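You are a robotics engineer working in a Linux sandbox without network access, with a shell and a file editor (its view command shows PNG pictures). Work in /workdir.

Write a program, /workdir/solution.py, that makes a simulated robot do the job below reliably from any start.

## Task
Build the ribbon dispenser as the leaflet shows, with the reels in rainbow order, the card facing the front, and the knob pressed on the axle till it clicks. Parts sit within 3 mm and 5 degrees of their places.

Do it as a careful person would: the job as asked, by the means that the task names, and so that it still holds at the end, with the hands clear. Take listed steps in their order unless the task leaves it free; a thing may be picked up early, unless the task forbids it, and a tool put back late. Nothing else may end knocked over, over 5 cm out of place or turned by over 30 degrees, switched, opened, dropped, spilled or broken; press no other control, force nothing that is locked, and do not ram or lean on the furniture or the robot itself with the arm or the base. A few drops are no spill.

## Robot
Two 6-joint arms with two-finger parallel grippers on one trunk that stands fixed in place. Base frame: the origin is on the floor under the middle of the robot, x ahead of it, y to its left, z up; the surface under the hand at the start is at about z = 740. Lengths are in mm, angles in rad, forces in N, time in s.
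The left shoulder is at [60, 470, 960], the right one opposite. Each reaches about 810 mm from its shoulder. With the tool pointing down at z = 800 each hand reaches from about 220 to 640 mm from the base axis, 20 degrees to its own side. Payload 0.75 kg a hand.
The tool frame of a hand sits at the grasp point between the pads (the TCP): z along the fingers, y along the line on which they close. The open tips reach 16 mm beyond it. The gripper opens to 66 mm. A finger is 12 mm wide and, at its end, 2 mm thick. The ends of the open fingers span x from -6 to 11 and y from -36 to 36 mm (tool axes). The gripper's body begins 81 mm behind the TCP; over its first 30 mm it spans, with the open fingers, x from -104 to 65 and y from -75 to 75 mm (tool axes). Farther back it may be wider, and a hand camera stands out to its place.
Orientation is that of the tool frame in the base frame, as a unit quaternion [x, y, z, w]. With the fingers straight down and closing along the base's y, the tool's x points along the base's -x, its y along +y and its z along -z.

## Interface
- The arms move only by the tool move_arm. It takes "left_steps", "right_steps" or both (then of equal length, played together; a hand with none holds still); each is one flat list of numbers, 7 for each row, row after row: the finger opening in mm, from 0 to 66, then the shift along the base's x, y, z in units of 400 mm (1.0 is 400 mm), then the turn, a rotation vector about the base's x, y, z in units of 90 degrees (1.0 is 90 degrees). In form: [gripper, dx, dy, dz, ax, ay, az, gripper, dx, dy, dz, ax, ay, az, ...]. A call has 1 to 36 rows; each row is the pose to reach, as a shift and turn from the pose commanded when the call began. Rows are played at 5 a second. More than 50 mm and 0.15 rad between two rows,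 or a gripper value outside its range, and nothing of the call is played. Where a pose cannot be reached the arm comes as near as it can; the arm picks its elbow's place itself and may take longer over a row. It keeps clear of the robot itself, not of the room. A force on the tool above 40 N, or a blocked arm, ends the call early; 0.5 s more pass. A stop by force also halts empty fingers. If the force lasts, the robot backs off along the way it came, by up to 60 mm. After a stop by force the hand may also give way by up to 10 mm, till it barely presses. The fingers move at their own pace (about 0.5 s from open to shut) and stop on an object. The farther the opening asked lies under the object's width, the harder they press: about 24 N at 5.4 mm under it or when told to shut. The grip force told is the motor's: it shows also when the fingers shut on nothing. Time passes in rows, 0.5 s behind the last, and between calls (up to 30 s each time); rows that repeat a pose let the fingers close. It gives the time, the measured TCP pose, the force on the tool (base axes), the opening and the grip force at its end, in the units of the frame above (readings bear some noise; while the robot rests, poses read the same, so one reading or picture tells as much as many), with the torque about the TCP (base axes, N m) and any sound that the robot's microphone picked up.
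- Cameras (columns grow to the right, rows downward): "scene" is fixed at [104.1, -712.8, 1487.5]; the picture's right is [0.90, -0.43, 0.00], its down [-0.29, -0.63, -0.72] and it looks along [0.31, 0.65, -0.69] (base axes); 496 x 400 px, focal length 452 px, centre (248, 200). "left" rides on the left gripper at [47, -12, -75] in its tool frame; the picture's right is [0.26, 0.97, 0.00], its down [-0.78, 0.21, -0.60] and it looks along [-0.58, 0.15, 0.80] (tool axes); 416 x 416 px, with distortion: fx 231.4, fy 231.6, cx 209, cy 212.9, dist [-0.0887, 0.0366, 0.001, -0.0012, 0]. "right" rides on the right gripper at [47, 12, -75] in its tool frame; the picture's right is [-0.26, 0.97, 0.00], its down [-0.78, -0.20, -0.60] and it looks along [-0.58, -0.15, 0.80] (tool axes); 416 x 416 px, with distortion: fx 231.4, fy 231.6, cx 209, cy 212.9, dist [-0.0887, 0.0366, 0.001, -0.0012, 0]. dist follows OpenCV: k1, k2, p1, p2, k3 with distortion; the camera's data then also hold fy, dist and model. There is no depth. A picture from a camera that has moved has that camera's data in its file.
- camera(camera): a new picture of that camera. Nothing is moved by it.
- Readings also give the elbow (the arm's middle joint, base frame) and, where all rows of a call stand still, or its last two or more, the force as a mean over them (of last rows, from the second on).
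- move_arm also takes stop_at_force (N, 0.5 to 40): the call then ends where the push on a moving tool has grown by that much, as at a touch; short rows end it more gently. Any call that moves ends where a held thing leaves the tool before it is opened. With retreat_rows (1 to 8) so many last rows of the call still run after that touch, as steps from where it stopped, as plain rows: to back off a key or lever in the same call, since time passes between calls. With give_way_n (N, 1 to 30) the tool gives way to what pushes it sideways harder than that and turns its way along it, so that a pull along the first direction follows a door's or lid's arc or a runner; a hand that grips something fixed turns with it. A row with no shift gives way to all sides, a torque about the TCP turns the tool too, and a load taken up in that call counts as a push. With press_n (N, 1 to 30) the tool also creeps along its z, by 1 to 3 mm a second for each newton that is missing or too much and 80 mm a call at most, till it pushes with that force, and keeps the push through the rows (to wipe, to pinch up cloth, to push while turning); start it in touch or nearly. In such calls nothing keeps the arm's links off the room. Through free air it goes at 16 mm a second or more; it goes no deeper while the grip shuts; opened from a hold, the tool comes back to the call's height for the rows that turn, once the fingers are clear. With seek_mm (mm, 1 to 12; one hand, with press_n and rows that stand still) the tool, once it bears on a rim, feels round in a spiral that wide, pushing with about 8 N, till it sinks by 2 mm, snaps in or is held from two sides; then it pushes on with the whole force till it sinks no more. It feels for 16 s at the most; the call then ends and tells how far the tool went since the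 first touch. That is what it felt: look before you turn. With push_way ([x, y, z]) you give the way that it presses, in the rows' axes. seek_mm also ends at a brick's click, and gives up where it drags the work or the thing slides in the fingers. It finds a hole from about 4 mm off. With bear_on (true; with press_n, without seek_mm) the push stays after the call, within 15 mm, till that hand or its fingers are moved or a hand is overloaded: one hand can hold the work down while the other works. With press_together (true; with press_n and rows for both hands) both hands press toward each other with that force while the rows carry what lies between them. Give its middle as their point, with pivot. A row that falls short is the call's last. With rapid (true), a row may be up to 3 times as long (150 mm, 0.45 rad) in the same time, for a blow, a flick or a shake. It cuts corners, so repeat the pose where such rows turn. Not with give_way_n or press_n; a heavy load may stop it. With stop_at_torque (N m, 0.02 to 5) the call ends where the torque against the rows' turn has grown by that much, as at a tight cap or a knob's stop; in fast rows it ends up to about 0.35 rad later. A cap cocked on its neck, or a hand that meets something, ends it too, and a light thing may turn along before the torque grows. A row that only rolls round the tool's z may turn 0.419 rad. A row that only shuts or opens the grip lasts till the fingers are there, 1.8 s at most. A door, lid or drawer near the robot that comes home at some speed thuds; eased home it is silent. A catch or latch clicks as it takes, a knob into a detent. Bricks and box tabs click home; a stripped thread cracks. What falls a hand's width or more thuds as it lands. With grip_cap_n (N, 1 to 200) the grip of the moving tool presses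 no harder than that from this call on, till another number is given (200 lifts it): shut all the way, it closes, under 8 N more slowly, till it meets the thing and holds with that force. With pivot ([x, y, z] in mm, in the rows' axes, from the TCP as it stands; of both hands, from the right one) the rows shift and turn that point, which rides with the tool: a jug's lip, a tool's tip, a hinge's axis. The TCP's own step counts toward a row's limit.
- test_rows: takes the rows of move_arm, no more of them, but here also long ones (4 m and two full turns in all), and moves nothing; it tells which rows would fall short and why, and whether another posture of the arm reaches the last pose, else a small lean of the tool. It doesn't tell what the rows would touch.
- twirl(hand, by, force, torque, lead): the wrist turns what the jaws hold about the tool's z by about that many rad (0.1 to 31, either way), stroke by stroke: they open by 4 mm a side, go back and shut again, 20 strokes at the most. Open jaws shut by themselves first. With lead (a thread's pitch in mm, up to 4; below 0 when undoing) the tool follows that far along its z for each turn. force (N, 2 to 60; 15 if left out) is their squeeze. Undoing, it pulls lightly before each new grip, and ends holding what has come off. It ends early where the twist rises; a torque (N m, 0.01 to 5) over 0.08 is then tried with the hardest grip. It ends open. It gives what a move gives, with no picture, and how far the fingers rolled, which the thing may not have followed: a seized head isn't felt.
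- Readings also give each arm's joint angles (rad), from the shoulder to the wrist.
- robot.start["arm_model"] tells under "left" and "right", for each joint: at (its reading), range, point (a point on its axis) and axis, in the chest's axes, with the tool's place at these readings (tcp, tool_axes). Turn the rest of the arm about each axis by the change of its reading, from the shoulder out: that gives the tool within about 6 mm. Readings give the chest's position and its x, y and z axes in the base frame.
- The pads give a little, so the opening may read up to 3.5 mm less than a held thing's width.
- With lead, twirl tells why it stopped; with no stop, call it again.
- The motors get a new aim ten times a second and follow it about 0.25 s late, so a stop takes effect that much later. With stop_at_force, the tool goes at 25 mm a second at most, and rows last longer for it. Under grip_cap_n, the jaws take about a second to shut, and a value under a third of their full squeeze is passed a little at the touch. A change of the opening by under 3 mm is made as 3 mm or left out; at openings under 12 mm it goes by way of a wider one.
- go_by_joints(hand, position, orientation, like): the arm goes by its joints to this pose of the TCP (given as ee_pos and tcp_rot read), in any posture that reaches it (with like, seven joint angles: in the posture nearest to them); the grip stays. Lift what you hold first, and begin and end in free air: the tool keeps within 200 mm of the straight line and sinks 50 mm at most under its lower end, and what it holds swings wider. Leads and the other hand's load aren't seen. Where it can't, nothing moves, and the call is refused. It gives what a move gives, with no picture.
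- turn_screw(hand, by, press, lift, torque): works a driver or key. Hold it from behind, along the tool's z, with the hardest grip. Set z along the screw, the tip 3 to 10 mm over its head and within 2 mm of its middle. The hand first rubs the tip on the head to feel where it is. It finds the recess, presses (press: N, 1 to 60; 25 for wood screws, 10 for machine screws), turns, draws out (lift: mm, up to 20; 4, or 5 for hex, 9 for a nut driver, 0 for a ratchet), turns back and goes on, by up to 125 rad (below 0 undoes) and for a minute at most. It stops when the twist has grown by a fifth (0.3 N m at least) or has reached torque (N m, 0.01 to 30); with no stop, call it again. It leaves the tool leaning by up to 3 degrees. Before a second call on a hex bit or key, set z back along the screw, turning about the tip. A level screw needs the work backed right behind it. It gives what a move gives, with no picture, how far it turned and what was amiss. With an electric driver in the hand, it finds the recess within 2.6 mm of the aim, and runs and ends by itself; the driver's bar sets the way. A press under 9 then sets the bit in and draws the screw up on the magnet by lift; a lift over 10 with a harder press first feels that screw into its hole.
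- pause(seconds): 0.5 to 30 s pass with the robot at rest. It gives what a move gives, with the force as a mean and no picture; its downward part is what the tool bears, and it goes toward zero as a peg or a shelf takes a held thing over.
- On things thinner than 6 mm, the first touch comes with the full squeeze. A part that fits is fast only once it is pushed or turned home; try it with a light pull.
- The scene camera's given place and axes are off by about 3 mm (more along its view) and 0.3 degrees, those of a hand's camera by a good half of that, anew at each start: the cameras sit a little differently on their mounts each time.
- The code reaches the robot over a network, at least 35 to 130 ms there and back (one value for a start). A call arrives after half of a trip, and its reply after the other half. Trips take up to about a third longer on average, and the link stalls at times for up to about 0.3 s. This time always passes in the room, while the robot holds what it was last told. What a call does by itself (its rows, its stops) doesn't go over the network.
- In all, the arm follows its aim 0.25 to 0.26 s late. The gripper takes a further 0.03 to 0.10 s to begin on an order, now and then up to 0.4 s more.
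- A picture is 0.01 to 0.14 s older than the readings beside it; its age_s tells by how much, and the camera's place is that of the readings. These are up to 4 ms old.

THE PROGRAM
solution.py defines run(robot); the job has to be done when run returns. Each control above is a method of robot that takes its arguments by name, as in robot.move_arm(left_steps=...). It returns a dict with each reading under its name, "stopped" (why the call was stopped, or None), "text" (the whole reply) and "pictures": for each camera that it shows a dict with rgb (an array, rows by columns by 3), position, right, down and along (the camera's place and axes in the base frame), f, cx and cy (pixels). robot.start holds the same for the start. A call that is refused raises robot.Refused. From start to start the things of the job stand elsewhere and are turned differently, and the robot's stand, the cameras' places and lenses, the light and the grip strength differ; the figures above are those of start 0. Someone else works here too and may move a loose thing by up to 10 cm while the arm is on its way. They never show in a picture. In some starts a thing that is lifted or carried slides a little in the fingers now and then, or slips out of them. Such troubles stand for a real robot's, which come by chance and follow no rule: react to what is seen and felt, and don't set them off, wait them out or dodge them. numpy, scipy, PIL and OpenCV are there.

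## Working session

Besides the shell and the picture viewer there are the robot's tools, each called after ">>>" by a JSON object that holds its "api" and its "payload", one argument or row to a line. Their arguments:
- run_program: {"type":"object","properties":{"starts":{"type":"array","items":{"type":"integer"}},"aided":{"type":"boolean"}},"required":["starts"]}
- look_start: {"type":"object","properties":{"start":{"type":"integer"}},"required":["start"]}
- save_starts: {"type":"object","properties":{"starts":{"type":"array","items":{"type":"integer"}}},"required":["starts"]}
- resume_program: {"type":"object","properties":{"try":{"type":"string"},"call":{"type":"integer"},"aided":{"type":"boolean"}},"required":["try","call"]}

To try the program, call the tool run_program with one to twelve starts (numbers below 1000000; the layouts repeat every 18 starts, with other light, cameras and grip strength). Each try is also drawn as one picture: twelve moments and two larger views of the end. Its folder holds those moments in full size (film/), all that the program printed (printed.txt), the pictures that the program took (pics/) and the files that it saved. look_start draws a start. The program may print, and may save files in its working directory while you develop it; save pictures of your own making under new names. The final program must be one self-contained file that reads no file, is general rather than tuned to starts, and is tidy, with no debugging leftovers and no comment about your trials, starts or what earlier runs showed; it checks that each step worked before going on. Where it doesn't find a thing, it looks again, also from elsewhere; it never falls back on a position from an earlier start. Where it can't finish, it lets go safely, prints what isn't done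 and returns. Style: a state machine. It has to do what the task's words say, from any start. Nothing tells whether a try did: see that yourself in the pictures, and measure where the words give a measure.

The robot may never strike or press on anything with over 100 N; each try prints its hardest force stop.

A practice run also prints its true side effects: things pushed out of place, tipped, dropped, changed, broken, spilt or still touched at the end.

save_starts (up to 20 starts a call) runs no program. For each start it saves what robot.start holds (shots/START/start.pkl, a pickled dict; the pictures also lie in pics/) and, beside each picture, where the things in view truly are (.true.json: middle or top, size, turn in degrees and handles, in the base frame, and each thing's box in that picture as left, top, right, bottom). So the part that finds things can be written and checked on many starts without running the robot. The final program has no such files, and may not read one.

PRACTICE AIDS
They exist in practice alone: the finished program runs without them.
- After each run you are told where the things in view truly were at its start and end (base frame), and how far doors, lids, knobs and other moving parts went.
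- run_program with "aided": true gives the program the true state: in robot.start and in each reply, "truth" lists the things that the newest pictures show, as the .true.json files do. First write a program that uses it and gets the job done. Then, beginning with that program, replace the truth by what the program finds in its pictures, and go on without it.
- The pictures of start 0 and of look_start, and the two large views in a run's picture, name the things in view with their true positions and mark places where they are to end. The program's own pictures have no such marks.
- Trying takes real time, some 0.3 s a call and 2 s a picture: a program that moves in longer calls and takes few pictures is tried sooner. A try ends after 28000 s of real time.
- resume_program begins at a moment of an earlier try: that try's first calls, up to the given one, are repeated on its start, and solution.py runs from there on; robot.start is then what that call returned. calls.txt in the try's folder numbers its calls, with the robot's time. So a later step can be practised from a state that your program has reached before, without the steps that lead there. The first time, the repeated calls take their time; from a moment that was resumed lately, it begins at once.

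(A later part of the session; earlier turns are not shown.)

```bash
cd /workdir; cat src/h_job.py
```

```text
# ---------------------------------------------------------------- the job

RAINBOW = {'red': (161, 51, 52), 'orange': (207, 115, 44), 'yellow': (224, 173, 60), 'green': (64, 102, 49),
           'teal': (66, 143, 140), 'blue': (56, 85, 145), 'purple': (104, 65, 123), 'pink': (190, 110, 130)}


def hues(colours):
    """Colours without their brightness, and without the cast that they have in common."""
    logs = np.log(np.array(colours, float) + 8)
    logs -= logs.mean(1, keepdims=True)
    return logs - logs.mean(0)


def viewpoint(arm, target, distance, heading, tilt):
    """The hand's pose that has the target in the half of the picture that the fingers leave free."""
    T = hand_turn(heading * DEG, tilt * DEG)
    return shift(*(target - apply(T @ arm.mount, unit([0, -0.45, 1]) * distance))) @ T


def apart(A, B):
    """The least distance between the middle lines of two hands with their wrists."""
    line = np.linspace([0, 0, -60], [0, 0, -220], 5)
    return norm(apply(A, line)[:, None] - apply(B, line), axis=2).min()


class Job:
    def __init__(self, robot):
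        self.rig = Rig(robot)
        self.scene, self.survey = Scene(self.rig), self.rig.survey
        self.left, self.right = self.rig.arms

    def run(self, state):
        while state:
            state = self.enter(state)

    def enter(self, state):
        return state()

    # ------------------------------------------------------------ looking

    def park(self, arm):
        arm.travel(shift(260, 400 * arm.side, 990) @ hand_turn(0, 0))

    def overviews(self, arm):
        for x, y, distance, heading, tilt in ((470, 170, 470, -15, 22), (480, 300, 430, 0, 22), (450, 30, 400, -35, 25),
                                              (540, 230, 380, -5, 30), (440, -60, 380, -45, 30)):
            target = np.array([x + 30 * (arm.side < 0), y * arm.side - 60 * (arm.side < 0), TABLE])
            arm.travel(viewpoint(arm, target, distance, heading * arm.side, tilt))
            yield arm.look()

    def viewpoints(self, arm, target, distance):
        """Poses from which the arm can look at a target, the easiest first."""
        away = target - shoulder(arm.side)
        outward = np.arctan2(away[1], away[0]) / DEG
        views = [(abs(aside) / 3 + abs(tilt - 20), viewpoint(arm, target, distance, outward + aside, tilt))
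                 for aside in range(-75, 76, 15) for tilt in range(0, 51, 10)]
        limit = self.survey.place('left mat')[0, 3] + 110
        return [T for _, T in sorted(views, key=lambda view: view[0])
                if margin(arm.side, T) > 10 and T[2, 3] > 860 and T[0, 3] < limit]

    def look_around(self):
        for arm in self.rig.arms:
            self.park(arm)
        for arm in self.rig.arms:
            mat = arm.name + ' mat'
            for picture in self.overviews(arm):
                for name in (mat, 'stand'):
                    if name not in self.scene.found:
                        self.scene.search(arm, picture, name)
                if mat in self.scene.found:
                    break
            else:
                raise Trouble(f'the {mat} was not found')
            self.park(arm)
        return self.calibrate

    def calibrate(self):
        """Looks at the mats and the stand from several sides, and tells the reels by their colours."""
        colours = {reel: [] for reel in self.scene.reels}
        for arm in self.rig.arms:
            for name, distance in ((arm.name + ' mat', 280), ('stand', 260)):
                middle = apply(self.survey.place(name), PLACES[name].middle)
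                views = self.viewpoints(arm, middle, distance)
                chosen = views[:1]
                while 0 < len(chosen) < 3:
                    chosen.append(max(views, key=lambda T: min(norm(offset(T, other)[:3]) for other in chosen)))
                for T in chosen:
                    arm.travel(T)
                    picture = arm.look()
                    if (self.scene.locate(arm, picture, name) or self.scene.search(arm, picture, name)) and name == 'left mat':
                        for reel in colours:
                            colours[reel] += self.scene.ribbon_colour(arm, picture, reel)
            self.park(arm)
        if not all(colours.values()):
            raise Trouble('not all reels were seen')
        seen = hues([np.median(samples, 0) for samples in colours.values()])
        order = linear_sum_assignment(norm(hues(list(RAINBOW.values()))[:, None] - seen, axis=2) ** 2)[1]
        reels = [self.scene.reels[k] for k in order]
        for k, (colour, reel) in enumerate(zip(RAINBOW, reels)):
            reel.name, reel.seat = f'{colour} reel', shift(PITCH * (k - 3.5), AXLE_Y, AXLE_Z)
        reels[0].kind = reels[-1].kind = END_REEL_KIND
        self.todo = reels + self.scene.parts[8:]
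        return self.choose

    def see(self, arm, place, part=None, cov=None):
        """Takes a picture and finds a place in it, and a part."""
        picture = arm.look()
        found = self.scene.locate(arm, picture, place)
        return found and (part is None or self.scene.inspect(arm, picture, part, cov))

    # ------------------------------------------------------------ the order of work

    def ease(self, part):
        """The function that gives, for poses of the stand, the margin with which a part can be put in."""
        ways = part.kind.ways(part.arm.side, self.scene.pose(part))
        if not ways:
            raise Trouble(f'the {part.name} is out of reach')
        return lambda stands: np.max([part.kind.ease(part.arm.side, stands @ part.seat, hold, part.kind.stations)
                                      for _, _, hold in ways], 0)

    def choose(self):
        if not self.todo:
            return None
        if self.ease(self.todo[0])(self.survey.place('stand')) < 0:
            return self.drag_stand
        return self.take

    def other(self, arm):
        return self.right if arm is self.left else self.left

    def use(self, arm):
        """Clears the other arm out of the way."""
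        other = self.other(arm)
        if other.hand[1, 3] * other.side < 380:
            self.park(other)
        return arm

    # ------------------------------------------------------------ moving the stand

    def drag_stand(self):
        """Drags the stand by an end plate to where the hands reach it."""
        floor = Floor(self.survey.place('left mat'), self.survey.place('right mat'))
        side, hold, end = plan_drag(floor, self.survey.place('stand'), [self.ease(part) for part in self.todo])
        arm = self.use(self.left if side > 0 else self.right)
        arm.opening = WIDE
        arm.travel(raised(self.survey.place('stand') @ hold, 100))
        for height in (60, 42):
            self.survey.loosen('stand', 1, 0.5)
            self.see(arm, 'stand')
            arm.glide(raised(self.survey.place('stand') @ hold, height))
        arm.lower(self.survey.place('stand') @ hold, 0, 7)
        arm.grip(0, 4)
        self.survey.loosen('stand', 2, 2)
        self.see(arm, 'stand')
        stand = self.survey.place('stand')
        grip, now = inv(stand) @ arm.hand, np.array([stand[0, 3], stand[1, 3], yaw_of(stand)])
        d = np.r_[end[:2] - now[:2], wrapped(end[2] - now[2])]
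        for share in np.linspace(0, 1, int(norm(d * [1, 1, 150]) / 30) + 2):
            arm.glide(flat_pose(*(now + d * share), HEIGHTS['stand'] + 3) @ grip)
        arm.glide(flat_pose(*end, HEIGHTS['stand']) @ grip)
        arm.grip(WIDE)
        self.survey.put('stand', arm.hand @ inv(grip), 4, 3)
        arm.rise(12, 30, 60, 100)
        self.see(arm, 'stand')
        return self.choose

    # ------------------------------------------------------------ the parts

    def take(self):
        part = self.todo[0]
        arm, kind, holder = self.use(part.arm), part.kind, part.holder
        seat = self.survey.place('stand') @ part.seat
        _, hold, self.hold = min(kind.ways(arm.side, self.scene.pose(part)), key=lambda way: way[0] - min(
            kind.ease(arm.side, seat, way[2], kind.stations), 20) / 2)

        def goal():
            T = self.scene.pose(part)
            return flat_pose(T[0, 3], T[1, 3], yaw_of(T), T[2, 3]) @ hold

        arm.opening = WIDE
        arm.travel(raised(goal(), max(kind.lift, 70)))
        for height in (42, 26):
            if not self.see(arm, holder, part, spread(1.5, 1.5)):
                raise Trouble(f'the {part.name} is not where it was')
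            arm.glide(raised(goal(), height))
            arm.opening = kind.width + 20
        arm.lower(goal(), 0, 5)
        arm.grip(0, 4)
        if not kind.width - 3.6 < arm.width < kind.width + 2:
            raise Trouble(f'the {part.name} was missed')
        self.scene.grasp(part, arm, hold)
        arm.rise(10, 25, kind.lift)
        self.scene.inspect_held(arm, arm.look(), part, 1.5, 1)
        return {self.scene.axle: self.thread, self.scene.knob: self.press}.get(part, self.put)

    def watch(self, part, shifts=0.5, turns=0.3):
        """Finds the stand, which may have moved by so much, and the part in the hand."""
        self.survey.loosen('stand', shifts, turns)
        picture = part.arm.look()
        if not self.scene.locate(part.arm, picture, 'stand'):
            raise Trouble('the stand is not where it was')
        if part.arm.width < part.kind.width / 3:
            raise Trouble(f'the {part.name} is not in the hand')
        return self.scene.inspect_held(part.arm, picture, part)

    def second_look(self, part):
        """Has the other hand's camera see from the side how a part hangs in the fingers."""
        arm, hand = self.other(part.arm), part.arm.hand
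        middle = apply(self.scene.pose(part), part.shape.middle)

        def worth(T):
            return abs(unit(middle - apply(T, arm.mount[:3, 3])) @ hand[:3, 1]) + min(apart(T, hand), 200) / 400

        views = [T for T in self.viewpoints(arm, middle, 310) if apart(T, hand) > 165]
        found = False
        for T in sorted(views, key=worth, reverse=True)[:12:5]:
            arm.travel(T)
            picture = arm.look()
            self.scene.locate(arm, picture, 'stand')
            found = self.scene.inspect_held(arm, picture, part, 8, 5)
            if found:
                break
        self.park(arm)
        return found

    def carried_to(self, part, target):
        """The pose of the hand that has the part at a target, held about as planned."""
        return part.kind.like(target, target @ self.hold @ part.at) @ inv(part.at)

    def miss(self, part, target):
        """How far each corner of the part's bottom lies from where it would at the target, along the target's axes."""
        now = part.kind.like(self.scene.pose(part), target)
        feet = part.shape.corners[part.shape.corners[:, 2] == part.shape.low[2]]
        return apply(inv(target) @ now, feet) - feet

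    def work_in(self, part, target):
        """Lowers a part into its seat.  Where it bears on a rim, the wrist sweeps it to and fro.  True if it is down."""
        arm, goal = part.arm, self.carried_to(part, target)
        wave = np.array([0.5, 1, 1, 0.5, 0, -0.5, -1, -1, -0.5, 0])[:, None] * Y
        arm.lower(goal, 0)
        for reach in (1.8, 3, 4):
            height = arm.hand[2, 3] - goal[2, 3]
            if height < 3:
                break
            log('SWEEP', reach, height, self.miss(part, target).mean(0))
            arm.sweep(raised(goal, height - 3), (wave * reach - self.miss(part, target).mean(0) * (1, 1, 0)) @ target[:3, :3].T)
            log('SWEPT', arm.hand[2, 3] - goal[2, 3], self.miss(part, target).mean(0))
            if arm.hand[2, 3] - goal[2, 3] < height - 1.2:
                arm.lower(goal, 0)
        return arm.hand[2, 3] - goal[2, 3] < 3

    def put(self):
        part = self.todo[0]
        arm, kind = part.arm, part.kind
        inward = -np.sign(part.seat[0, 3]) * kind.drops

        def target(height=0):
            return self.survey.place('stand') @ shift(inward * (0.3 + max(height - 25, 0) * 0.12)) @ part.seat

        def goal(height=0):
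            return self.carried_to(part, target(height))

        arm.travel(raised(goal(kind.lift), kind.lift))
        doubt = not self.watch(part)
        for attempt in range(5):
            if doubt:
                self.second_look(part)
            arm.glide(raised(goal(kind.lift - 12), kind.lift - 12))
            for height, step in ((kind.gate + 26, 9), (kind.gate + 10, 5.5)):
                arm.lower(goal(height), height, step, self.survey.place('stand')[:3, 0] * inward * 0.12)
                self.watch(part)
            arm.lower(goal(), kind.gate)
            log('GATE', part.name, self.miss(part, target()).mean(0), np.abs(self.miss(part, target())).max(0))
            doubt = (np.abs(self.miss(part, target()))[:, :2] < np.array(kind.play) * (1 + 0.1 * attempt)).all()
            if doubt and (kind.drops or self.work_in(part, target())):
                log('DOWN', part.name, self.miss(part, target()).mean(0))
                break
            arm.rise(10, kind.lift - (arm.hand[2, 3] - goal()[2, 3]))
        else:
            raise Trouble(f'the {part.name} did not go in')
        arm.grip(arm.width + 6)
        part.holder, part.at = 'stand', kind.like(part.seat, inv(self.survey.place('stand')) @ self.scene.pose(part))
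        arm.rise(10, 22)
        arm.opening = WIDE
        arm.rise(28)
        self.survey.loosen('stand', 1, 0.5)
        if not self.see(arm, 'stand', part, spread(2, 1.5)):
            log('NOTE not seen in its seat')
        log('SEATED', part.name, showd(difference(kind.like(part.seat, part.at), part.at)))
        arm.rise(30)
        self.todo.pop(0)
        return self.choose

    def thread(self):
        axle, arm = self.scene.axle, self.right

        def target(out):
            return self.survey.place('stand') @ axle.seat @ shift(out)

        def goal(out):
            return self.carried_to(axle, target(out))

        def tip(length=AXLE_LENGTH):
            return apply(inv(target(0)) @ self.scene.pose(axle), [-length, 0, 0])

        arm.rise(60)
        arm.travel(raised(goal(150), 80), apply(axle.at, AXLE.corners))
        self.watch(axle)
        log('AT', show(axle.at))
        self.second_look(axle)
        log('AT', show(axle.at))
        arm.travel(raised(goal(255), 60), apply(axle.at, AXLE.corners))
        self.watch(axle)
        arm.lower(goal(255), 0, 12)
        for out in (247, 240, 234, 229):
            arm.glide(goal(out))
            self.watch(axle)
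            log('TIP', tip(), tip(0))
        for k, out in enumerate(np.arange(224, -1, -8)):
            arm.glide(goal(out))
            if k % 3 == 2:
                self.survey.loosen('stand', 3, 1)
                self.see(arm, 'stand')
            log('TIP', out, tip(), tip(0), 'stand', show(self.survey.place('stand')))
        return None

    def press(self):
        return None
```

```bash
cd /workdir; cat src/b_shapes.py src/c_vision.py
```

```text
# ---------------------------------------------------------------- edge models

class Solid:
    """A convex body, lofted through rings of points."""

    def __init__(self, rings, smooth=False, drawn=True):
        rings = np.array(rings, float)
        m, n, _ = rings.shape
        self.corners = rings.reshape(-1, 3)
        faces = [range(n), range((m - 1) * n, m * n)]
        faces += [[a * n + i, a * n + (i + 1) % n, (a + 1) * n + (i + 1) % n, (a + 1) * n + i]
                  for a in range(m - 1) for i in range(n)]
        planes = []
        for face in faces:
            p = self.corners[list(face)]
            middle = p.mean(0)
            normal = unit(np.cross(p - middle, np.roll(p, -1, 0) - middle).sum(0))
            normal *= np.sign(normal @ (middle - self.corners.mean(0)))
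            planes.append(np.r_[normal, normal @ middle])
        self.planes = np.array(planes)
        normals = self.planes[:, :3]
        walls = normals[2:].reshape(m - 1, n, 3)
        self.edges = []
        for a in range(m if drawn else 0):
            for i in range(n):
                self.edges.append((rings[a, i], rings[a, (i + 1) % n], walls[a - 1, i] if a else normals[0],
                                   walls[a, i] if a < m - 1 else normals[1], False))
                if a < m - 1:
                    self.edges.append((rings[a, i], rings[a + 1, i], walls[a, i - 1], walls[a, i], smooth))


def ring(profile, axis, at):
    return np.insert(np.array(profile, float), axis, at, axis=1)


def rectangle(a0, a1, b0, b1):
    return [(a0, b0), (a1, b0), (a1, b1), (a0, b1)]


def circle(a, b, radius, n=32):
    angles = np.arange(n) * 2 * np.pi / n
    return np.c_[np.cos(angles), np.sin(angles)] * radius * (1 + 3.3 / n ** 2) + (a, b)


def mirrored(half, middle=0.0):
    return [(middle + a, b) for a, b in half] + [(middle - a, b) for a, b in half[::-1]]


def prism(profile, axis, low, high, drawn=True):
    return Solid([ring(profile, axis, low), ring(profile, axis, high)], drawn=drawn)


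def box(x0, x1, y0, y1, z0, z1):
    return prism(rectangle(x0, x1, y0, y1), 2, z0, z1)


def block(x, y, half_x, half_y, z0, z1):
    return box(x - half_x, x + half_x, y - half_y, y + half_y, z0, z1)


def lathe(steps, axis=0, centre=(0, 0), n=32, drawn=True):
    return Solid([ring(circle(*centre, radius, n), axis, at) for at, radius in steps], True, drawn)


def marking(loop, normal):
    """The edges of a loop that is drawn on a face."""
    return [(a, b, normal, normal, False) for a, b in zip(loop, np.roll(loop, -1, 0))]


class Shape:
    """Points along the edges of a rigid thing, with the bodies that can hide them."""

    def __init__(self, solids, markings=(), step=2.0):
        rows = []
        for a, b, face1, face2, smooth in [e for s in solids for e in s.edges] + [e for m in markings for e in m]:
            n = max(1, round(norm(b - a) / step))
            rows += [np.r_[a + (b - a) * (k + 0.5) / n, unit(b - a), face1, face2, smooth] for k in range(n)]
        rows = np.array(rows)
        self.points, self.along, self.face1, self.face2 = (rows[:, k:k + 3] for k in (0, 3, 6, 9))
        self.smooth = rows[:, 12] > 0
        self.planes = np.vstack([s.planes for s in solids]).astype(np.float32)
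        self.first_plane = np.cumsum([0] + [len(s.planes) for s in solids[:-1]])
        corners = np.vstack([s.corners for s in solids])
        self.low, self.high = corners.min(0), corners.max(0)
        self.middle, self.radius = (self.low + self.high) / 2, norm(self.high - self.low) / 2
        self.corners = np.array(np.meshgrid(*zip(self.low, self.high))).reshape(3, -1).T

    def hides(self, eye, points, skin):
        """Which points lie behind the shape, shrunk by skin, as seen from the eye."""
        rays = points - eye
        near = norm(np.cross(rays, self.middle - eye), axis=1) < (self.radius + 2) * norm(rays, axis=1)
        slope = rays[near].astype(np.float32) @ self.planes[:, :3].T
        slope[np.abs(slope) < 1e-6] = 1e-6
        cut = (self.planes[:, 3] - skin - self.planes[:, :3] @ eye).astype(np.float32) / slope
        enter = np.maximum.reduceat(np.where(slope < 0, cut, 0), self.first_plane, axis=1)
        leave = np.minimum.reduceat(np.where(slope > 0, cut, 1), self.first_plane, axis=1)
        near[near] = (np.maximum(enter, 0) < np.minimum(leave, 1)).any(1)
        return near


# The stand's x runs along the axle to the right, its y to the back; its origin is under its middle.
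AXLE_Y, AXLE_Z, DECK, PLATE_IN, PLATE_OUT, PLATE_TOP = 21.0, 38.7, 13.7, 95.3, 105.3, 69.7
PITCH, PIN_X, PIN_Y, POST_TOP, SLOT_Y = 25.0, 100.0, -25.0, 27.5, -47.0
STAND_FEET, MAT_TOP = 1.5, 7.0


def stand_shape():
    solids = [block(0, 0, 107.6, 54.6, 0, DECK), block(0, SLOT_Y, 31.4, 4.3, DECK, 20.8)]
    markings = [marking(ring(rectangle(-29.3, 29.3, SLOT_Y - 2.1, SLOT_Y + 2.1), 2, 20.8), Z)]
    plate = mirrored([(30, DECK), (30, 49.5), (25, 61.6), (12, PLATE_TOP)], AXLE_Y)
    hole = circle(AXLE_Y, AXLE_Z, 4.5, 12)
    for s in (-1, 1):
        solids += [prism(plate, 0, s * PLATE_IN, s * PLATE_OUT),
                   block(0, AXLE_Y + s * 20.7, PLATE_IN, 2.15, DECK, 20.5),
                   block(s * PIN_X, PIN_Y, 5.9, 5.9, DECK, POST_TOP),
                   lathe([(POST_TOP, 2.4), (35.7, 2.4), (38.7, 1.5)], 2, (s * PIN_X, PIN_Y), 12)]
        markings += [marking(ring(hole, 0, s * PLATE_IN), -s * X), marking(ring(hole, 0, s * PLATE_OUT), s * X)]
        for x in np.arange(-3, 4) * PITCH + s * 3.3:
            rib = [(x - 1.5, DECK), (x + 1.5, DECK), (x + 1.5, 22.2), (x, 24.7), (x - 1.5, 22.2)]
            solids.append(prism(rib, 1, AXLE_Y - 18.55, AXLE_Y + 18.55))
    return Shape(solids, markings)


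def reel_shape():
    solids = [lathe([(-6, 24), (6, 24)], drawn=False)] + [lathe([(s * 5.95, 25), (s * 7.05, 25)]) for s in (-1, 1)]
    return Shape(solids, [marking(ring(circle(0, 0, radius, 24), 0, s * 7.05), s * X)
                          for radius in (19, 11, 7.9) for s in (-1, 1)])


def divider_shape():
    tab, body = [(17.8, -25), (17.8, -14)], [(26, -14), (26, 16.8), (14.7, 36.7), (7.4, 45)]
    return Shape([prism(mirrored(tab + body), 0, -1.5, 1.5), prism(mirrored(body), 0, -1.5, 1.5, drawn=False)],
                 [marking(ring(circle(0, 0, 5.8, 16), 0, s * 1.5), s * X) for s in (-1, 1)])


AXLE_LENGTH = 224.0
STAND, REEL, DIVIDER = stand_shape(), reel_shape(), divider_shape()
AXLE = Shape([lathe([(-AXLE_LENGTH, 1.4), (2.4 - AXLE_LENGTH, 3.8), (0, 3.8)]), lathe([(0, 10.9), (15.6, 10.9), (18, 8.2)])])
KNOB = Shape([lathe([(-20, 8.4), (-17.5, 11), (0, 11)])], [marking(ring(circle(0, 0, 4.4, 12), 0, 0), X)])
BAR = Shape([block(0, 0, 106, 6, 0, 8)], [marking(ring(circle(s * PIN_X, 0, 3, 12), 2, 8), Z) for s in (-1, 1)])
CARD = Shape([block(0, 0, 27.5, 1, 0, 28)], [marking(ring(rectangle(-25.5, 25.5, 24, 26.1), 1, -1), -Y)])

# Each mat has the axes of a stand that faces the robot.  The homes are where the parts lie on it.
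REEL_HOMES = [shift(x, y, 32) for y in (-47.5, 47.5) for x in (-90, -30, 30, 90)]
DIVIDER_HOMES = [shift(38 * k, 0, 32) for k in range(-3, 4)]
KNOB_HOME, CARD_HOME = shift(75, -132.8, 18.1), shift(-60.6, -133.5, MAT_TOP)
AXLE_HOME, BAR_HOME = shift(103, -90.6, 23.2), shift(0, -165, 15.9)
LEFT_MAT = Shape([box(-144.9, 134.8, -178.4, 101.3, 0, MAT_TOP), block(-60.6, -133.5, 31.4, 4, MAT_TOP, 15.9)]
                 + [block(65, -132.8 + s * 11, 6.8, 1.5, MAT_TOP, 10.1) for s in (-1, 1)]
                 + [block(*home[:2, 3], 10.8, 22, MAT_TOP, 14) for home in REEL_HOMES], step=3)
RIGHT_MAT = Shape([box(-139.8, 139.8, -229.8, 49.8, 0, MAT_TOP)]
                  + [block(*home[:2, 3], 4.65, 21.5, MAT_TOP, 15.9) for home in DIVIDER_HOMES]
                  + [block(x, -90.6, 4, 7.1, MAT_TOP, 24.3) for x in (-69.8, 60)]
                  + [block(x, -165, 3.9, 11.9, MAT_TOP, 15.9) for x in (-60, 60)], step=3)

# The hand's frame has the tool's axes, with its origin between the finger tips.
CAMERA_MOUNT = {1: motion([-0.5442, -0.4186, 1.2641, 44.2, -12.5, -91.1]),
                -1: motion([-0.4484, -0.5827, 1.7593, 44.2, 12.5, -91.1])}
FINGER_EDGES = np.array([[[-3.28, -0.45, 3.56], [-25.56, 5.76, -57.97]], [[2.05, -0.25, 5.93], [-4.71, -0.14, 4.88]],
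                         [[4.16, -0.03, 4.96], [12.55, 18.22, -36.81]], [[-0.4, 1.67, -14.93], [-16.18, 6.0, -59.04]]])
FINGER_BARS = [[(2.7, 6), (-4.9, 5.5), (-11.3, -12.5), (7.2, -12.5)], [(-2.3, -11.5), (-11.3, -11.5), (-29.3, -66.5), (-19.3, -66.5)],
               [(7.2, -11.5), (-3.8, -11.5), (4.7, -53.5), (13.7, -45.5)],
               [(13.7, -44.5), (4.7, -52.5), (12.7, -70.5), (27.7, -66.5), (25.7, -54.5)],
               [(-29.3, -62.5), (20.7, -62.5), (20.7, -74.5), (-41.3, -84.5)]]


def finger_edges(opening):
    """Points on the fingers' outlines, and the edges' directions there."""
    points, along = [], []
    for s in (-1, 1):
        for a, b in (FINGER_EDGES + Y * opening / 2) * (1, s, 1):
            n = round(norm(b - a) / 2)
            points += [a + (b - a) * (k + 0.5) / n for k in range(n)]
            along += [unit(b - a)] * n
    return np.array(points), np.array(along)


def finger_bodies(opening):
    """The fingers as convex clouds of points."""
    share = np.linspace(0, 1, 6)[:, None, None]
    for s in (-1, 1):
        for bar in FINGER_BARS:
            corners = np.array([(x, s * (opening / 2 + y), z) for x, z in bar for y in (0.15 - 0.1 * z, 3.3 - 0.42 * z)])
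            yield (corners * share + np.roll(corners, 2, 0) * (1 - share)).reshape(-1, 3)


# ---------------------------------------------------------------- pictures

Edges = namedtuple('Edges', 'points along')
Fit = namedtuple('Fit', 'pose cov score count')


class Picture:
    """A camera's picture.  Its methods take poses in the camera's frame."""

    def __init__(self, data):
        self.image = np.asarray(data['rgb'], np.float32)
        self.size = np.array(self.image.shape[1::-1])
        self.focal = np.array([data['f'], data.get('fy', data['f'])])
        self.centre = np.array([data['cx'], data['cy']], float)
        self.lens = np.array(data.get('dist', np.zeros(5)), float)
        u, _, vt = np.linalg.svd(np.array([data['right'], data['down'], data['along']], float).T)
        self.read_pose = pose(u @ vt, data['position'])
        self.blocked = np.zeros(self.image.shape[:2], bool)
        self.fields = {}

    def project(self, points):
        depth = np.maximum(points[..., 2], 1)
        x, y = points[..., 0] / depth, points[..., 1] / depth
        k1, k2, p1, p2 = self.lens[:4]
        r = np.minimum(x * x + y * y, 3)
        gain = 1 + r * (k1 + k2 * r)
        return np.stack([x * gain + 2 * p1 * x * y + p2 * (r + 2 * x * x),
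                         y * gain + 2 * p2 * x * y + p1 * (r + 2 * y * y)], -1) * self.focal + self.centre

    def sample(self, pixels):
        pixels = pixels.astype(np.float32)
        return cv2.remap(self.image, pixels[..., 0], pixels[..., 1], cv2.INTER_CUBIC, borderMode=cv2.BORDER_REPLICATE)

    def block(self, clouds):
        mask = np.zeros(self.blocked.shape, np.uint8)
        for cloud in clouds:
            cv2.fillConvexPoly(mask, cv2.convexHull(np.rint(self.project(cloud)).astype(np.int32)), 1)
        self.blocked |= cv2.dilate(mask, np.ones((7, 7))) > 0

    def clear(self, points):
        """Which points lie in the picture, and not on the fingers."""
        pixels = self.project(points)
        inside = (points[..., 2] > 20) & (pixels > 5).all(-1) & (pixels < self.size - 6).all(-1)
        index = np.rint(np.clip(pixels, 0, self.size - 1)).astype(int)
        return inside & ~self.blocked[index[..., 1], index[..., 0]]

    def visible(self, members, T, others=()):
        """The edges of a group of (shape, pose in the group) that show, with the group at T."""
        bodies = [(shape, T @ place, 0.15) for shape, place in members] + [(shape, at, -1.0) for shape, at in others]
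        points, along = [], []
        for shape, place in members:
            at = T @ place
            view = inv(at)[:3, 3] - shape.points
            view /= norm(view, axis=1)[:, None]
            a, b = (shape.face1 * view).sum(1), (shape.face2 * view).sum(1)
            shown = np.where(shape.smooth, a * b < 0, np.maximum(a, b) > 0.03) & self.clear(apply(at, shape.points))
            points.append(apply(place, shape.points[shown]))
            along.append(shape.along[shown] @ place[:3, :3].T)
        points, along = np.vstack(points), np.vstack(along)
        for shape, at, skin in bodies:
            shown = ~shape.hides(inv(at)[:3, 3], apply(inv(at) @ T, points), skin)
            points, along = points[shown], along[shown]
        return Edges(points, along)

    def measure(self, edges, T, reach):
        """How far each edge lies beside its image, how much that counts, and how it changes with the pose."""
        at = apply(T, edges.points)
        pixels = self.project(at)
        tangent = (self.project(at + 0.2 * edges.along @ T[:3, :3].T) - pixels) * 5
        length = norm(tangent, axis=1)
        tangent /= length[:, None] + 1e-9
        normal = tangent[:, ::-1] * (-1, 1)
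        steps = np.arange(-reach - 1.5, reach + 1.6, 0.5)
        line = pixels[:, None] + normal[:, None] * steps[:, None]
        profile = sum(self.sample(line + tangent[:, None] * side) for side in (-1, 0, 1)) / 3
        slope = norm(profile[:, 4:] - profile[:, :-4] + profile[:, 3:-1] - profile[:, 1:-3], axis=2) / 2
        a, b, c = slope[:, :-2], slope[:, 1:-1], slope[:, 2:]
        strength = np.where((b > a) & (b >= c), b / (0.06 * norm(profile[:, 3:-3], axis=2) + 5), 0)
        offsets = steps[3:-3] + 0.5 * np.clip((a - c) / (2 * (a - 2 * b + c) - 1e-6), -0.5, 0.5)
        best = np.arange(len(at)), (np.minimum(strength, 3) * np.exp(-(offsets / reach) ** 2)).argmax(1)
        weight = np.minimum(length, 1)
        i, j = cKDTree(pixels).query_pairs(3.6, output_type='ndarray').T
        gap = np.abs(((pixels[i] - pixels[j]) * normal[i]).sum(1))
        close = (np.abs((normal[i] * normal[j]).sum(1)) > 0.95) & (gap > 0.45) & (gap < 2.2)
        weight[np.unique(np.r_[i[close], j[close]])] *= 0.3
        pull = np.stack([((self.project(at + 0.01 * axis) - pixels) * normal).sum(1) * 100 for axis in T[:3, :3].T], 1)
        return offsets[best], strength[best], weight, np.c_[np.cross(edges.points, pull), pull]

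    def fit(self, edges_at, prior, cov, start=None, reaches=(5, 3, 2, 2)):
        """The likeliest pose, given the edges in the picture and a prior pose with its covariance."""
        T, stiffness = prior if start is None else start, inv(cov)
        for reach in reaches:
            edges = edges_at(T)
            if len(edges.points) < 12:
                return Fit(T, cov, 0.0, 0)
            offset, strength, weight, J = self.measure(edges, T, reach)
            trust = weight * np.clip(strength - 0.5, 0, 1) * 4 / (1 + weight.sum() / 30)
            away, d = difference(prior, T), np.zeros(6)
            for width in reach * np.array([1, 0.6, 0.4, 0.3]):
                weighted = J.T * trust / (1 + ((offset - J @ d) / width) ** 2) ** 2
                d = np.linalg.solve(weighted @ J + stiffness, weighted @ offset - stiffness @ away)
            T = T @ motion(d)
        found = (np.abs(offset - J @ d) < 1) & (strength > 1)
        return Fit(T, inv(weighted @ J + stiffness), weight @ found / weight.sum(), weight.sum())

    def field(self, blur):
        """Edge directions as doubled angles, smeared by blur pixels."""
        if blur not in self.fields:
            smooth = cv2.GaussianBlur(self.image, (0, 0), 0.8)
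            gx, gy = cv2.Sobel(smooth, -1, 1, 0) / 8, cv2.Sobel(smooth, -1, 0, 1) / 8
            doubled = np.dstack([(gx * gx - gy * gy).sum(2), (2 * gx * gy).sum(2)])
            doubled /= (norm(doubled, axis=2) + (0.04 * norm(smooth, axis=2) + 4) ** 2)[..., None]
            doubled[self.blocked] = 0
            doubled[[0, 1, 2, 3, -1]] = doubled[:, [0, -1]] = 0
            self.fields[blur] = cv2.GaussianBlur(doubled, (0, 0), blur)
        return self.fields[blur]

    def rate(self, edges, poses, blur):
        """How well the picture's edges run along the given ones, for each of many poses."""
        field, marks = self.field(blur), []
        points, along = edges.points.astype(np.float32), edges.along.astype(np.float32)
        for some in np.array_split(poses.astype(np.float32), len(poses) // 2000 + 1):
            rotation = some[:, :3, :3].transpose(0, 2, 1)
            at, way = points @ rotation + some[:, None, :3, 3], along @ rotation
            pixels = self.project(at).astype(np.float32)
            seen = cv2.remap(field, pixels[..., 0], pixels[..., 1], cv2.INTER_LINEAR)
            u, v = (way[..., k] * at[..., 2] - way[..., 2] * at[..., k] for k in (0, 1))
            marks.append(((seen[..., 0] * (v * v - u * u) - seen[..., 1] * 2 * u * v) / (u * u + v * v + 1e-6)).mean(1))
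        return np.concatenate(marks)

    def scan(self, edges, poses, count):
        """The best few of many poses that differ from each other, each improved by small random steps."""
        marks = self.rate(edges, poses, 3)
        order = np.argsort(-marks)[:600]
        places = self.project(np.stack([apply(T, edges.points[::8]) for T in poses[order]]))
        chosen = []
        for k in range(len(order)):
            if len(chosen) < 3 * count and all(norm(places[k] - places[j], axis=1).mean() > 7 for j in chosen):
                chosen.append(k)
        best, middle = poses[order[chosen]], shift(*edges.points.mean(0))
        size = norm(edges.points - middle[:3, 3], axis=1).mean()
        for blur in (3, 2, 1.2):
            step = blur * np.median(best[:, 2, 3]) / self.focal[0] * 0.7
            moves = middle @ scattered(np.eye(4), spread(min(step / size / DEG, 6), step), 150) @ inv(middle)
            tried = best[:, None] @ moves
            marks = self.rate(edges, tried.reshape(-1, 4, 4), blur).reshape(len(best), -1)
            best = tried[np.arange(len(best)), marks.argmax(1)]
        return best[np.argsort(-marks.max(1))[:count]]


RANDOM = np.random.default_rng(0)


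def scattered(T, cov, count):
    """T itself and random poses around it."""
    d = RANDOM.standard_normal((count, 6)) @ np.linalg.cholesky(cov).T
    d[0] = 0
    moves = np.tile(np.eye(4), (count, 1, 1))
    moves[:, :3, :3], moves[:, :3, 3] = Rotation.from_rotvec(d[:, :3]).as_matrix(), d[:, 3:]
    return T @ moves


def thinned(edges, count):
    """A few of the edge points, spread evenly."""
    distance, chosen = np.full(len(edges.points), np.inf), [0]
    while len(chosen) < min(count, len(edges.points)):
        distance = np.minimum(distance, norm(edges.points - edges.points[chosen[-1]], axis=1))
        chosen.append(distance.argmax())
    return Edges(edges.points[chosen], edges.along[chosen])


def top_edges(members):
    """The edges of a group that show from anywhere above it."""
    points, along = [], []
    for shape, place in members:
        up = place[2, :3]
        top = (np.maximum(shape.face1 @ up, shape.face2 @ up) > 0.7) & ~shape.smooth
        top |= shape.smooth & ((shape.face1 @ up) * (shape.face2 @ up) <= 0) & (np.abs(shape.along @ up) < 0.3)
        top &= np.abs((shape.face1 - shape.face2) @ up) + ~shape.smooth > 1e-3
        points.append(apply(place, shape.points[top]))
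        along.append(shape.along[top] @ place[:3, :3].T)
    return Edges(np.vstack(points), np.vstack(along))
```

```bash
cd /workdir; cat src/d_survey.py src/f_plan.py src/g_scene.py
```

```text
# ---------------------------------------------------------------- calibration

HEIGHTS = {'stand': TABLE + STAND_FEET, 'left mat': TABLE, 'right mat': TABLE}
PASSING = np.r_[[0.002] * 3, [0.4] * 3]


class Survey:
    """A Kalman filter over the arms' errors and the places of the stand and the mats.

    An arm has six joint offsets, a lasting error of the hand's pose, and a passing one that is new in each
    picture.  A place has x, y, yaw and z.
    """

    def __init__(self):
        arm = np.r_[[0.03] * 6, [0.003] * 3, [0.7] * 3, PASSING]
        sigmas = {'left': arm, 'right': arm, **{name: [100, 100, 1, 0.4] for name in HEIGHTS}}
        ends = np.cumsum([len(s) for s in sigmas.values()])
        self.index = {name: np.arange(end - len(sigmas[name]), end) for name, end in zip(sigmas, ends)}
        self.x, self.P = np.zeros(ends[-1]), np.diag(np.concatenate(list(sigmas.values())) ** 2)

    def reset(self, index, values, sigmas):
        self.x[index] = values
        self.P[index] = self.P[:, index] = 0
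        self.P[index, index] = np.square(sigmas)

    def put(self, name, T, shifts, turns):
        """Assumes a place to be near T, within so many mm and degrees."""
        self.reset(self.index[name][:3], [T[0, 3], T[1, 3], yaw_of(T)], [shifts, shifts, turns * DEG])

    def loosen(self, name, shifts, turns):
        index = self.index[name][:3]
        self.P[index, index] += np.square([shifts, shifts, turns * DEG])

    def place(self, name, x=None):
        values = (self.x if x is None else x)[self.index[name]]
        return flat_pose(*values[:3], HEIGHTS[name] + values[3])

    def hand(self, arm, reading, x=None):
        """Where the finger tips truly are when the TCP reads so."""
        e = (self.x if x is None else x)[self.index[arm.name]]
        return forward(arm.side, inverse(arm.side, reading)[0] + e[:6]) @ TCP_TO_TIPS @ motion(e[6:12] + e[12:])

    def reading(self, arm, hand):
        e = self.x[self.index[arm.name]]
        return forward(arm.side, inverse(arm.side, hand @ inv(TCP_TO_TIPS @ motion(e[6:12] + e[12:])))[0] - e[:6])

    def new_picture(self, arm):
        self.reset(self.index[arm.name][12:], 0, PASSING)

    def predict(self, arm, name, x):
        """A place's pose in the frame of the arm's camera, and its derivative by the state."""
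        def seen(state):
            return inv(self.hand(arm, arm.reading, state) @ arm.mount) @ self.place(name, state)
        T, J = seen(x), np.zeros((6, len(x)))
        for k in np.r_[self.index[arm.name], self.index[name]]:
            J[:, k] = difference(T, seen(x + 1e-4 * (np.arange(len(x)) == k))) * 1e4
        return T, J

    def expect(self, arm, name):
        T, J = self.predict(arm, name, self.x)
        return T, J @ self.P @ J.T

    def absorb(self, arm, name, prior, cov, fit):
        """Takes in what a fit has added to its prior."""
        information = inv(fit.cov) - inv(cov)
        pull, x = inv(cov) @ difference(prior, fit.pose), self.x
        for _ in range(2):
            T, J = self.predict(arm, name, x)
            gain = self.P @ J.T @ inv(np.eye(6) + information @ J @ self.P @ J.T)
            x = self.x + gain @ (pull + information @ (difference(T, fit.pose) + J @ (x - self.x)))
        P = self.P - gain @ information @ J @ self.P
        self.x, self.P = x, (P + P.T) / 2
# ---------------------------------------------------------------- where hands can reach

def hold_at(position, heading, tilt, back=0.0):
    """The hand's pose in a thing's frame, with its tips so far back from a position.  Angles are in degrees."""
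    return shift(*position) @ hand_turn(heading * DEG, tilt * DEG) @ shift(z=-back)


@dataclass
class Kind:
    """How the parts of one kind are handled."""
    shape: Shape
    width: float                    # between the fingers
    lift: float                     # how high it is carried over its place
    holds: dict                     # poses of the hand on it by tilt, the preferred tilt first
    gate: float = 13.0              # the height over its seat where it begins to go in
    play: tuple = (1.1, 2.5)        # how far its bottom may be off there, along the stand's x and y
    drops: bool = False             # the fingers don't fit beside its seat, so it is let go at the gate
    spins: bool = False             # it is round about its x
    flips: bool = False             # it looks the same after half a turn about its z
    rolls: bool = False             # it may be put down with another tilt than it was taken with
    stations: tuple = (0,)          # where it has to go along its x, from its seat

    def like(self, T, other):
        """Of the poses that look the same as T, the one that is turned most like the other."""
        poses = [T, T @ turn(Z * np.pi)][:1 + self.flips]
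        if self.spins:
            turns = [inv(P) @ other for P in poses]
            poses = [P @ turn(X * np.arctan2(R[2, 1] - R[1, 2], R[1, 1] + R[2, 2])) for P, R in zip(poses, turns)]
        return min(poses, key=lambda P: norm(difference(P, other)[:3]))

    def ease(self, side, T, hold, stations=(0,)):
        """The least margin of a hold on a part at T, lifted too, and at the stations along its x."""
        return np.min([margin(side, raised(T @ shift(x) @ hold, up)) for x in stations for up in (0, self.lift)], 0)

    def ways(self, side, T):
        """The pairs of holds, to take a part from T and to put it down, each with the cost of its tilts."""
        ranked = [(rank, tilt, hold) for rank, (tilt, holds) in enumerate(self.holds.items()) for hold in holds]
        takes = [(rank - min(self.ease(side, T, hold), 20) / 4, tilt, hold) for rank, tilt, hold in ranked
                 if self.ease(side, T, hold) > -8]
        ways = []
        for rank, tilt, hold in ranked:
            fitting = [take for take in takes if self.rolls or take[1] == tilt]
            if fitting:
                cost, _, take = min(fitting, key=lambda entry: entry[0])
                ways.append((cost + rank, take, hold))
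        return ways


def holds(position, headings, tilts, back=0.0):
    return {tilt: [hold_at(position, heading, tilt, back) for heading in headings] for tilt in tilts}


REEL_KIND = Kind(REEL, 14.1, 75, holds((0, 0, 0), (90, -90), (10, 20, 0, 30, -10, 40, -20), 16),
                 spins=True, flips=True, rolls=True)
END_REEL_KIND = Kind(REEL, 14.1, 75, holds((0, 0, 0), (90, -90), (0, 10, 20, -10, 30, -20), 16), 20, (1.3, 2.5),
                     drops=True, spins=True, flips=True, rolls=True)
DIVIDER_KIND = Kind(DIVIDER, 3, 85, holds((0, 0, 29), (90, -90), (10, 15, 5, 20, 0, 25, 30, -10, 35, 40, -20)),
                    13, (1.2, 2.0), flips=True)
AXLE_KIND = Kind(AXLE, 21.8, 30, holds((7, 0, -5), (180,), (25, 30, 20, 35, 40)), spins=True, stations=(0, 255))
KNOB_KIND = Kind(KNOB, 22, 30, holds((-7, 0, -3), (0,), (40, 35, 30, 25, 20)), spins=True, stations=(0, -40))
BAR_KIND = Kind(BAR, 12, 65, holds((0, 0, 0), (180, 0), (10, 20, 0, 30)), 13, (0.9, 0.9), flips=True)
CARD_KIND = Kind(CARD, 2, 70, holds((0, 0, 15), (0,), (10, 20, 0, 30)), 9, (1.3, 0.6))


def clearance(A, a, B, b):
    """How far apart the outlines of two shapes lie on the table."""
    gaps = []
    for T, inner, outer in ((inv(A) @ B, b, a), (inv(B) @ A, a, b)):
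        corners = T[..., :2, :3] @ inner.corners.T + T[..., :2, 3:]
        gaps.append(np.maximum(corners.min(-1) - outer.high[:2], outer.low[:2] - corners.max(-1)).max(-1))
    return np.maximum(*gaps)


class Floor:
    """The free part of the table between the mats, where the stand may go."""

    def __init__(self, left_mat, right_mat):
        self.mats = (left_mat, LEFT_MAT), (right_mat, RIGHT_MAT)
        self.front = min(apply(T, shape.corners)[:, 0].min() for T, shape in self.mats)
        self.back = left_mat[0, 3] + 140

    def room(self, stands):
        xs = stands[..., 0, :3] @ STAND.corners.T + stands[..., 0, 3:]
        return np.min([xs.min(-1) - self.front, self.back - xs.max(-1)]
                      + [clearance(stands, STAND, T, shape) - 12 for T, shape in self.mats], 0)

    def sample(self, count):
        sides = [T[1, 3] for T, _ in self.mats]
        states = RANDOM.uniform([self.front + 55, sides[1] + 200, -np.pi], [self.front + 230, sides[0] - 200, np.pi], (count, 3))
        return states[self.room(flat_pose(*states.T, HEIGHTS['stand'])) > 0]


PLATE_HOLDS = [hold_at((end * 100.3, AXLE_Y, 40), 90 + 90 * end, tilt) for end in (-1, 1) for tilt in (-15, 0, 15, 30)]


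def plan_drag(floor, stand, steps):
    """The arm's side, its hold and the way for a drag towards a pose that suits as many of the next steps as can be.

    A step gives its margin for each of many poses of the stand.
    """
    states = floor.sample(9000)
    stands = flat_pose(*states.T, HEIGHTS['stand'])
    least, worth, goals = np.full(len(states), 25.0), np.zeros(len(states)), np.arange(len(states))
    for k, step in enumerate(steps):
        margins = step(stands[goals])
        goals, margins = goals[margins > 5], margins[margins > 5]
        if not len(goals):
            break
        least[goals] = np.minimum(least[goals], margins)
        worth[goals] = 100 + 30 * k + 4 * least[goals]
    goals = np.argsort(-worth)[:min(400, np.count_nonzero(worth))]
    if not len(goals):
        raise Trouble('the stand has no place where the hands reach it')

    def ways(origins, ends):
        d = ends - origins
        d[..., 2] = wrapped(d[..., 2])
        return d

    lever = np.array([1, 1, 150])
    cost = (norm(ways(states[:, None], states[goals]) * lever, axis=2) - worth[goals]).min(1)
    cost = np.where(worth > 0, -worth, cost + 150)
    here = np.array([stand[0, 3], stand[1, 3], yaw_of(stand)])
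    d = ways(here, states)
    cost += 0.15 * norm(d * lever, axis=1)
    paths = flat_pose(*(here + d * np.linspace(0, 1, 13)[:, None, None]).transpose(2, 0, 1), HEIGHTS['stand'])
    free = floor.room(paths).min(0) >= min(0, floor.room(stand)) - 1
    paths, cost, d = paths[:, free], cost[free], d[free]
    best = None
    for side in (1, -1):
        for hold in PLATE_HOLDS:
            if free.any() and min(margin(side, raised(stand @ hold, up)) for up in (0, 60)) > 0:
                ease = np.minimum(margin(side, paths @ hold).min(0), margin(side, raised(paths[-1] @ hold, 60)))
                joints = inverse(side, paths @ hold @ inv(TCP_TO_TIPS))[0]
                ease[np.abs(np.diff(joints, axis=0)).max((0, 2)) > 1] = -1
                total = np.where(ease > 0, cost - np.minimum(ease, 25), np.inf)
                if np.isfinite(total.min()) and (best is None or total.min() < best[0]):
                    best = total.min(), side, hold, here + d[total.argmin()]
    if best is None:
        raise Trouble('no hand can take hold of the stand')
    return best[1:]
# ---------------------------------------------------------------- what stands where

PLACES = {'stand': STAND, 'left mat': LEFT_MAT, 'right mat': RIGHT_MAT}
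REGIONS = {'stand': ([320, -220, -np.pi], [620, 170, np.pi]),
           'left mat': ([380, 100, -105 * DEG], [630, 430, -75 * DEG]),
           'right mat': ([420, -500, -105 * DEG], [670, -170, -75 * DEG])}
GOOD = 0.68
ALONG_PADS = np.array([0, 1, 0, 1, 0, 1])


class Part:
    """A part.  It lies at a pose in its holder, which is a place or an arm."""

    def __init__(self, name, kind, arm, home, seat=None):
        self.name, self.kind, self.shape, self.arm, self.seat = name, kind, kind.shape, arm, seat
        self.holder, self.at, self.home, self.cov = arm.name + ' mat', home, home, None


class Scene:
    """Keeps track of the places and the parts, from the pictures."""

    def __init__(self, rig):
        self.rig, self.survey, self.found = rig, rig.survey, set()
        left, right = rig.arms
        self.reels = [Part('reel', REEL_KIND, left, home) for home in REEL_HOMES]
        self.dividers = [Part(f'divider {k + 1}', DIVIDER_KIND, right, home, shift(PITCH * (k - 3), AXLE_Y, AXLE_Z))
                         for k, home in enumerate(DIVIDER_HOMES)]
        self.axle = Part('axle', AXLE_KIND, right, AXLE_HOME, shift(PLATE_OUT, AXLE_Y, AXLE_Z))
        self.knob = Part('knob', KNOB_KIND, left, KNOB_HOME, shift(-PLATE_OUT, AXLE_Y, AXLE_Z))
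        self.bar = Part('guide bar', BAR_KIND, right, BAR_HOME, shift(0, PIN_Y, POST_TOP))
        self.card = Part('card', CARD_KIND, left, CARD_HOME, shift(0, SLOT_Y, DECK))
        self.parts = self.reels + self.dividers + [self.axle, self.knob, self.bar, self.card]

    def frame(self, holder):
        return holder.hand if isinstance(holder, Arm) else self.survey.place(holder)

    def pose(self, part):
        return self.frame(part.holder) @ part.at

    def grasp(self, part, arm, hold):
        """Notes that the fingers have closed on a part, which squares it between them."""
        off = difference(np.eye(4), part.kind.like(inv(arm.hand) @ self.pose(part), inv(hold)) @ hold)
        part.holder, part.at = arm, motion(off * ALONG_PADS) @ inv(hold)
        part.cov = carried(spread(0.35, 0.5), part.at)

    def obstacles(self, arm, parts=(), place=None):
        """All but some parts and a place, as the arm's camera has them."""
        things = [(PLACES[name], self.survey.place(name)) for name in self.found if name != place]
        things += [(p.shape, self.pose(p)) for p in self.parts
                   if p not in parts and (p.holder in self.found or isinstance(p.holder, Arm))]
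        to_camera = inv(arm.camera)
        return [(shape, to_camera @ T) for shape, T in things]

    def group(self, name):
        """A place with the parts that help to find it."""
        parts = [p for p in self.parts if p.holder == name != 'stand']
        return parts, [(PLACES[name], np.eye(4))] + [(p.shape, p.at) for p in parts]

    def locate(self, arm, picture, name):
        """Finds a place near where it is expected.  True if it is there."""
        parts, members = self.group(name)
        others = self.obstacles(arm, parts, name)
        prior, cov = self.survey.expect(arm, name)
        fit = match(picture, members, others, prior, cov, 40)
        if fit.score > GOOD:
            self.survey.absorb(arm, name, prior, cov, fit)
        return fit.score > GOOD

    def search(self, arm, picture, name):
        """Finds a place anywhere in its region.  True if it is in the picture."""
        self.found.discard(name)
        parts, members = self.group(name)
        others, camera = self.obstacles(arm, parts, name), arm.camera
        low, high = REGIONS[name]
        places = flat_pose(*RANDOM.uniform(low, high, (70000 if name == 'stand' else 25000, 3)).T, HEIGHTS[name])
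        fits = []
        for start in picture.scan(thinned(top_edges(members), 140), inv(camera) @ places, 6):
            self.survey.put(name, camera @ start, 25, 10)
            prior, cov = self.survey.expect(arm, name)
            fit = picture.fit(lambda T: picture.visible(members, T, others), prior, cov, start, (7, 5, 3, 2, 2))
            fits.append((fit.score * (fit.count > 100), start, prior, cov, fit))
        score, start, prior, cov, fit = max(fits, key=lambda entry: entry[0])
        if score > GOOD:
            self.survey.put(name, camera @ start, 25, 10)
            self.survey.absorb(arm, name, prior, cov, fit)
            self.found.add(name)
        return score > GOOD

    def inspect(self, arm, picture, part, cov):
        """Finds a part near where it is expected, and notes its pose.  True if it is there."""
        camera = arm.camera
        fit = match(picture, [(part.shape, np.eye(4))], self.obstacles(arm, [part]), inv(camera) @ self.pose(part), cov, 12)
        if fit.score > GOOD:
            part.at, part.cov = inv(self.frame(part.holder)) @ camera @ fit.pose, fit.cov
        return fit.score > GOOD

    def inspect_held(self, arm, picture, part, turns=0.6, shifts=0.6):
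        """Finds a part in the fingers, where it may have slid along the pads by so many degrees and mm."""
        across = 0.05 if arm is part.holder else 0.6
        cov = part.cov + carried(spread([across, turns, across], [shifts, across, shifts]), part.at)
        before = part.at
        found = self.inspect(arm, picture, part, cov)
        if found and arm is not part.holder:
            part.at = motion(difference(np.eye(4), part.at @ inv(before)) * ALONG_PADS) @ before
            part.cov = carried(spread(0.3, 0.3), part.at)
        return found

    def ribbon_colour(self, arm, picture, reel):
        """The mean colour of what shows of a reel's ribbon, as a list of one; empty if too little shows."""
        around = np.vstack([ring(circle(0, 0, 24.2, 48), 0, x) for x in (-3, 0, 3)])
        T = inv(arm.camera) @ self.pose(reel)
        points = apply(T, around)
        outward = (around * (0, 1, 1)) @ T[:3, :3].T / 24.2
        shown = picture.clear(points) & (dot(outward, points) < -0.5 * norm(points, axis=1))
        for shape, at in self.obstacles(arm, [reel]):
            shown &= ~shape.hides(inv(at)[:3, 3], apply(inv(at), points), -2.0)
        return [np.median(picture.sample(picture.project(points[shown])[None])[0], 0)] if shown.sum() > 12 else []


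def match(picture, members, others, prior, cov, least):
    """Fits a group to a picture, starting from several poses if need be.  Too few edges give no score."""
    def edges_at(T):
        return picture.visible(members, T, others)

    def scored(start):
        fit = picture.fit(edges_at, prior, cov, start)
        return fit._replace(score=fit.score * (fit.count >= least))

    best = scored(prior)
    edges = edges_at(prior)
    if best.score < 0.8 and len(edges.points) >= least:
        starts = picture.scan(thinned(edges, 120), scattered(prior, cov * 1.5, 4000), 3)
        best = max([best] + [scored(start) for start in starts], key=lambda fit: fit.score)
    return best
```

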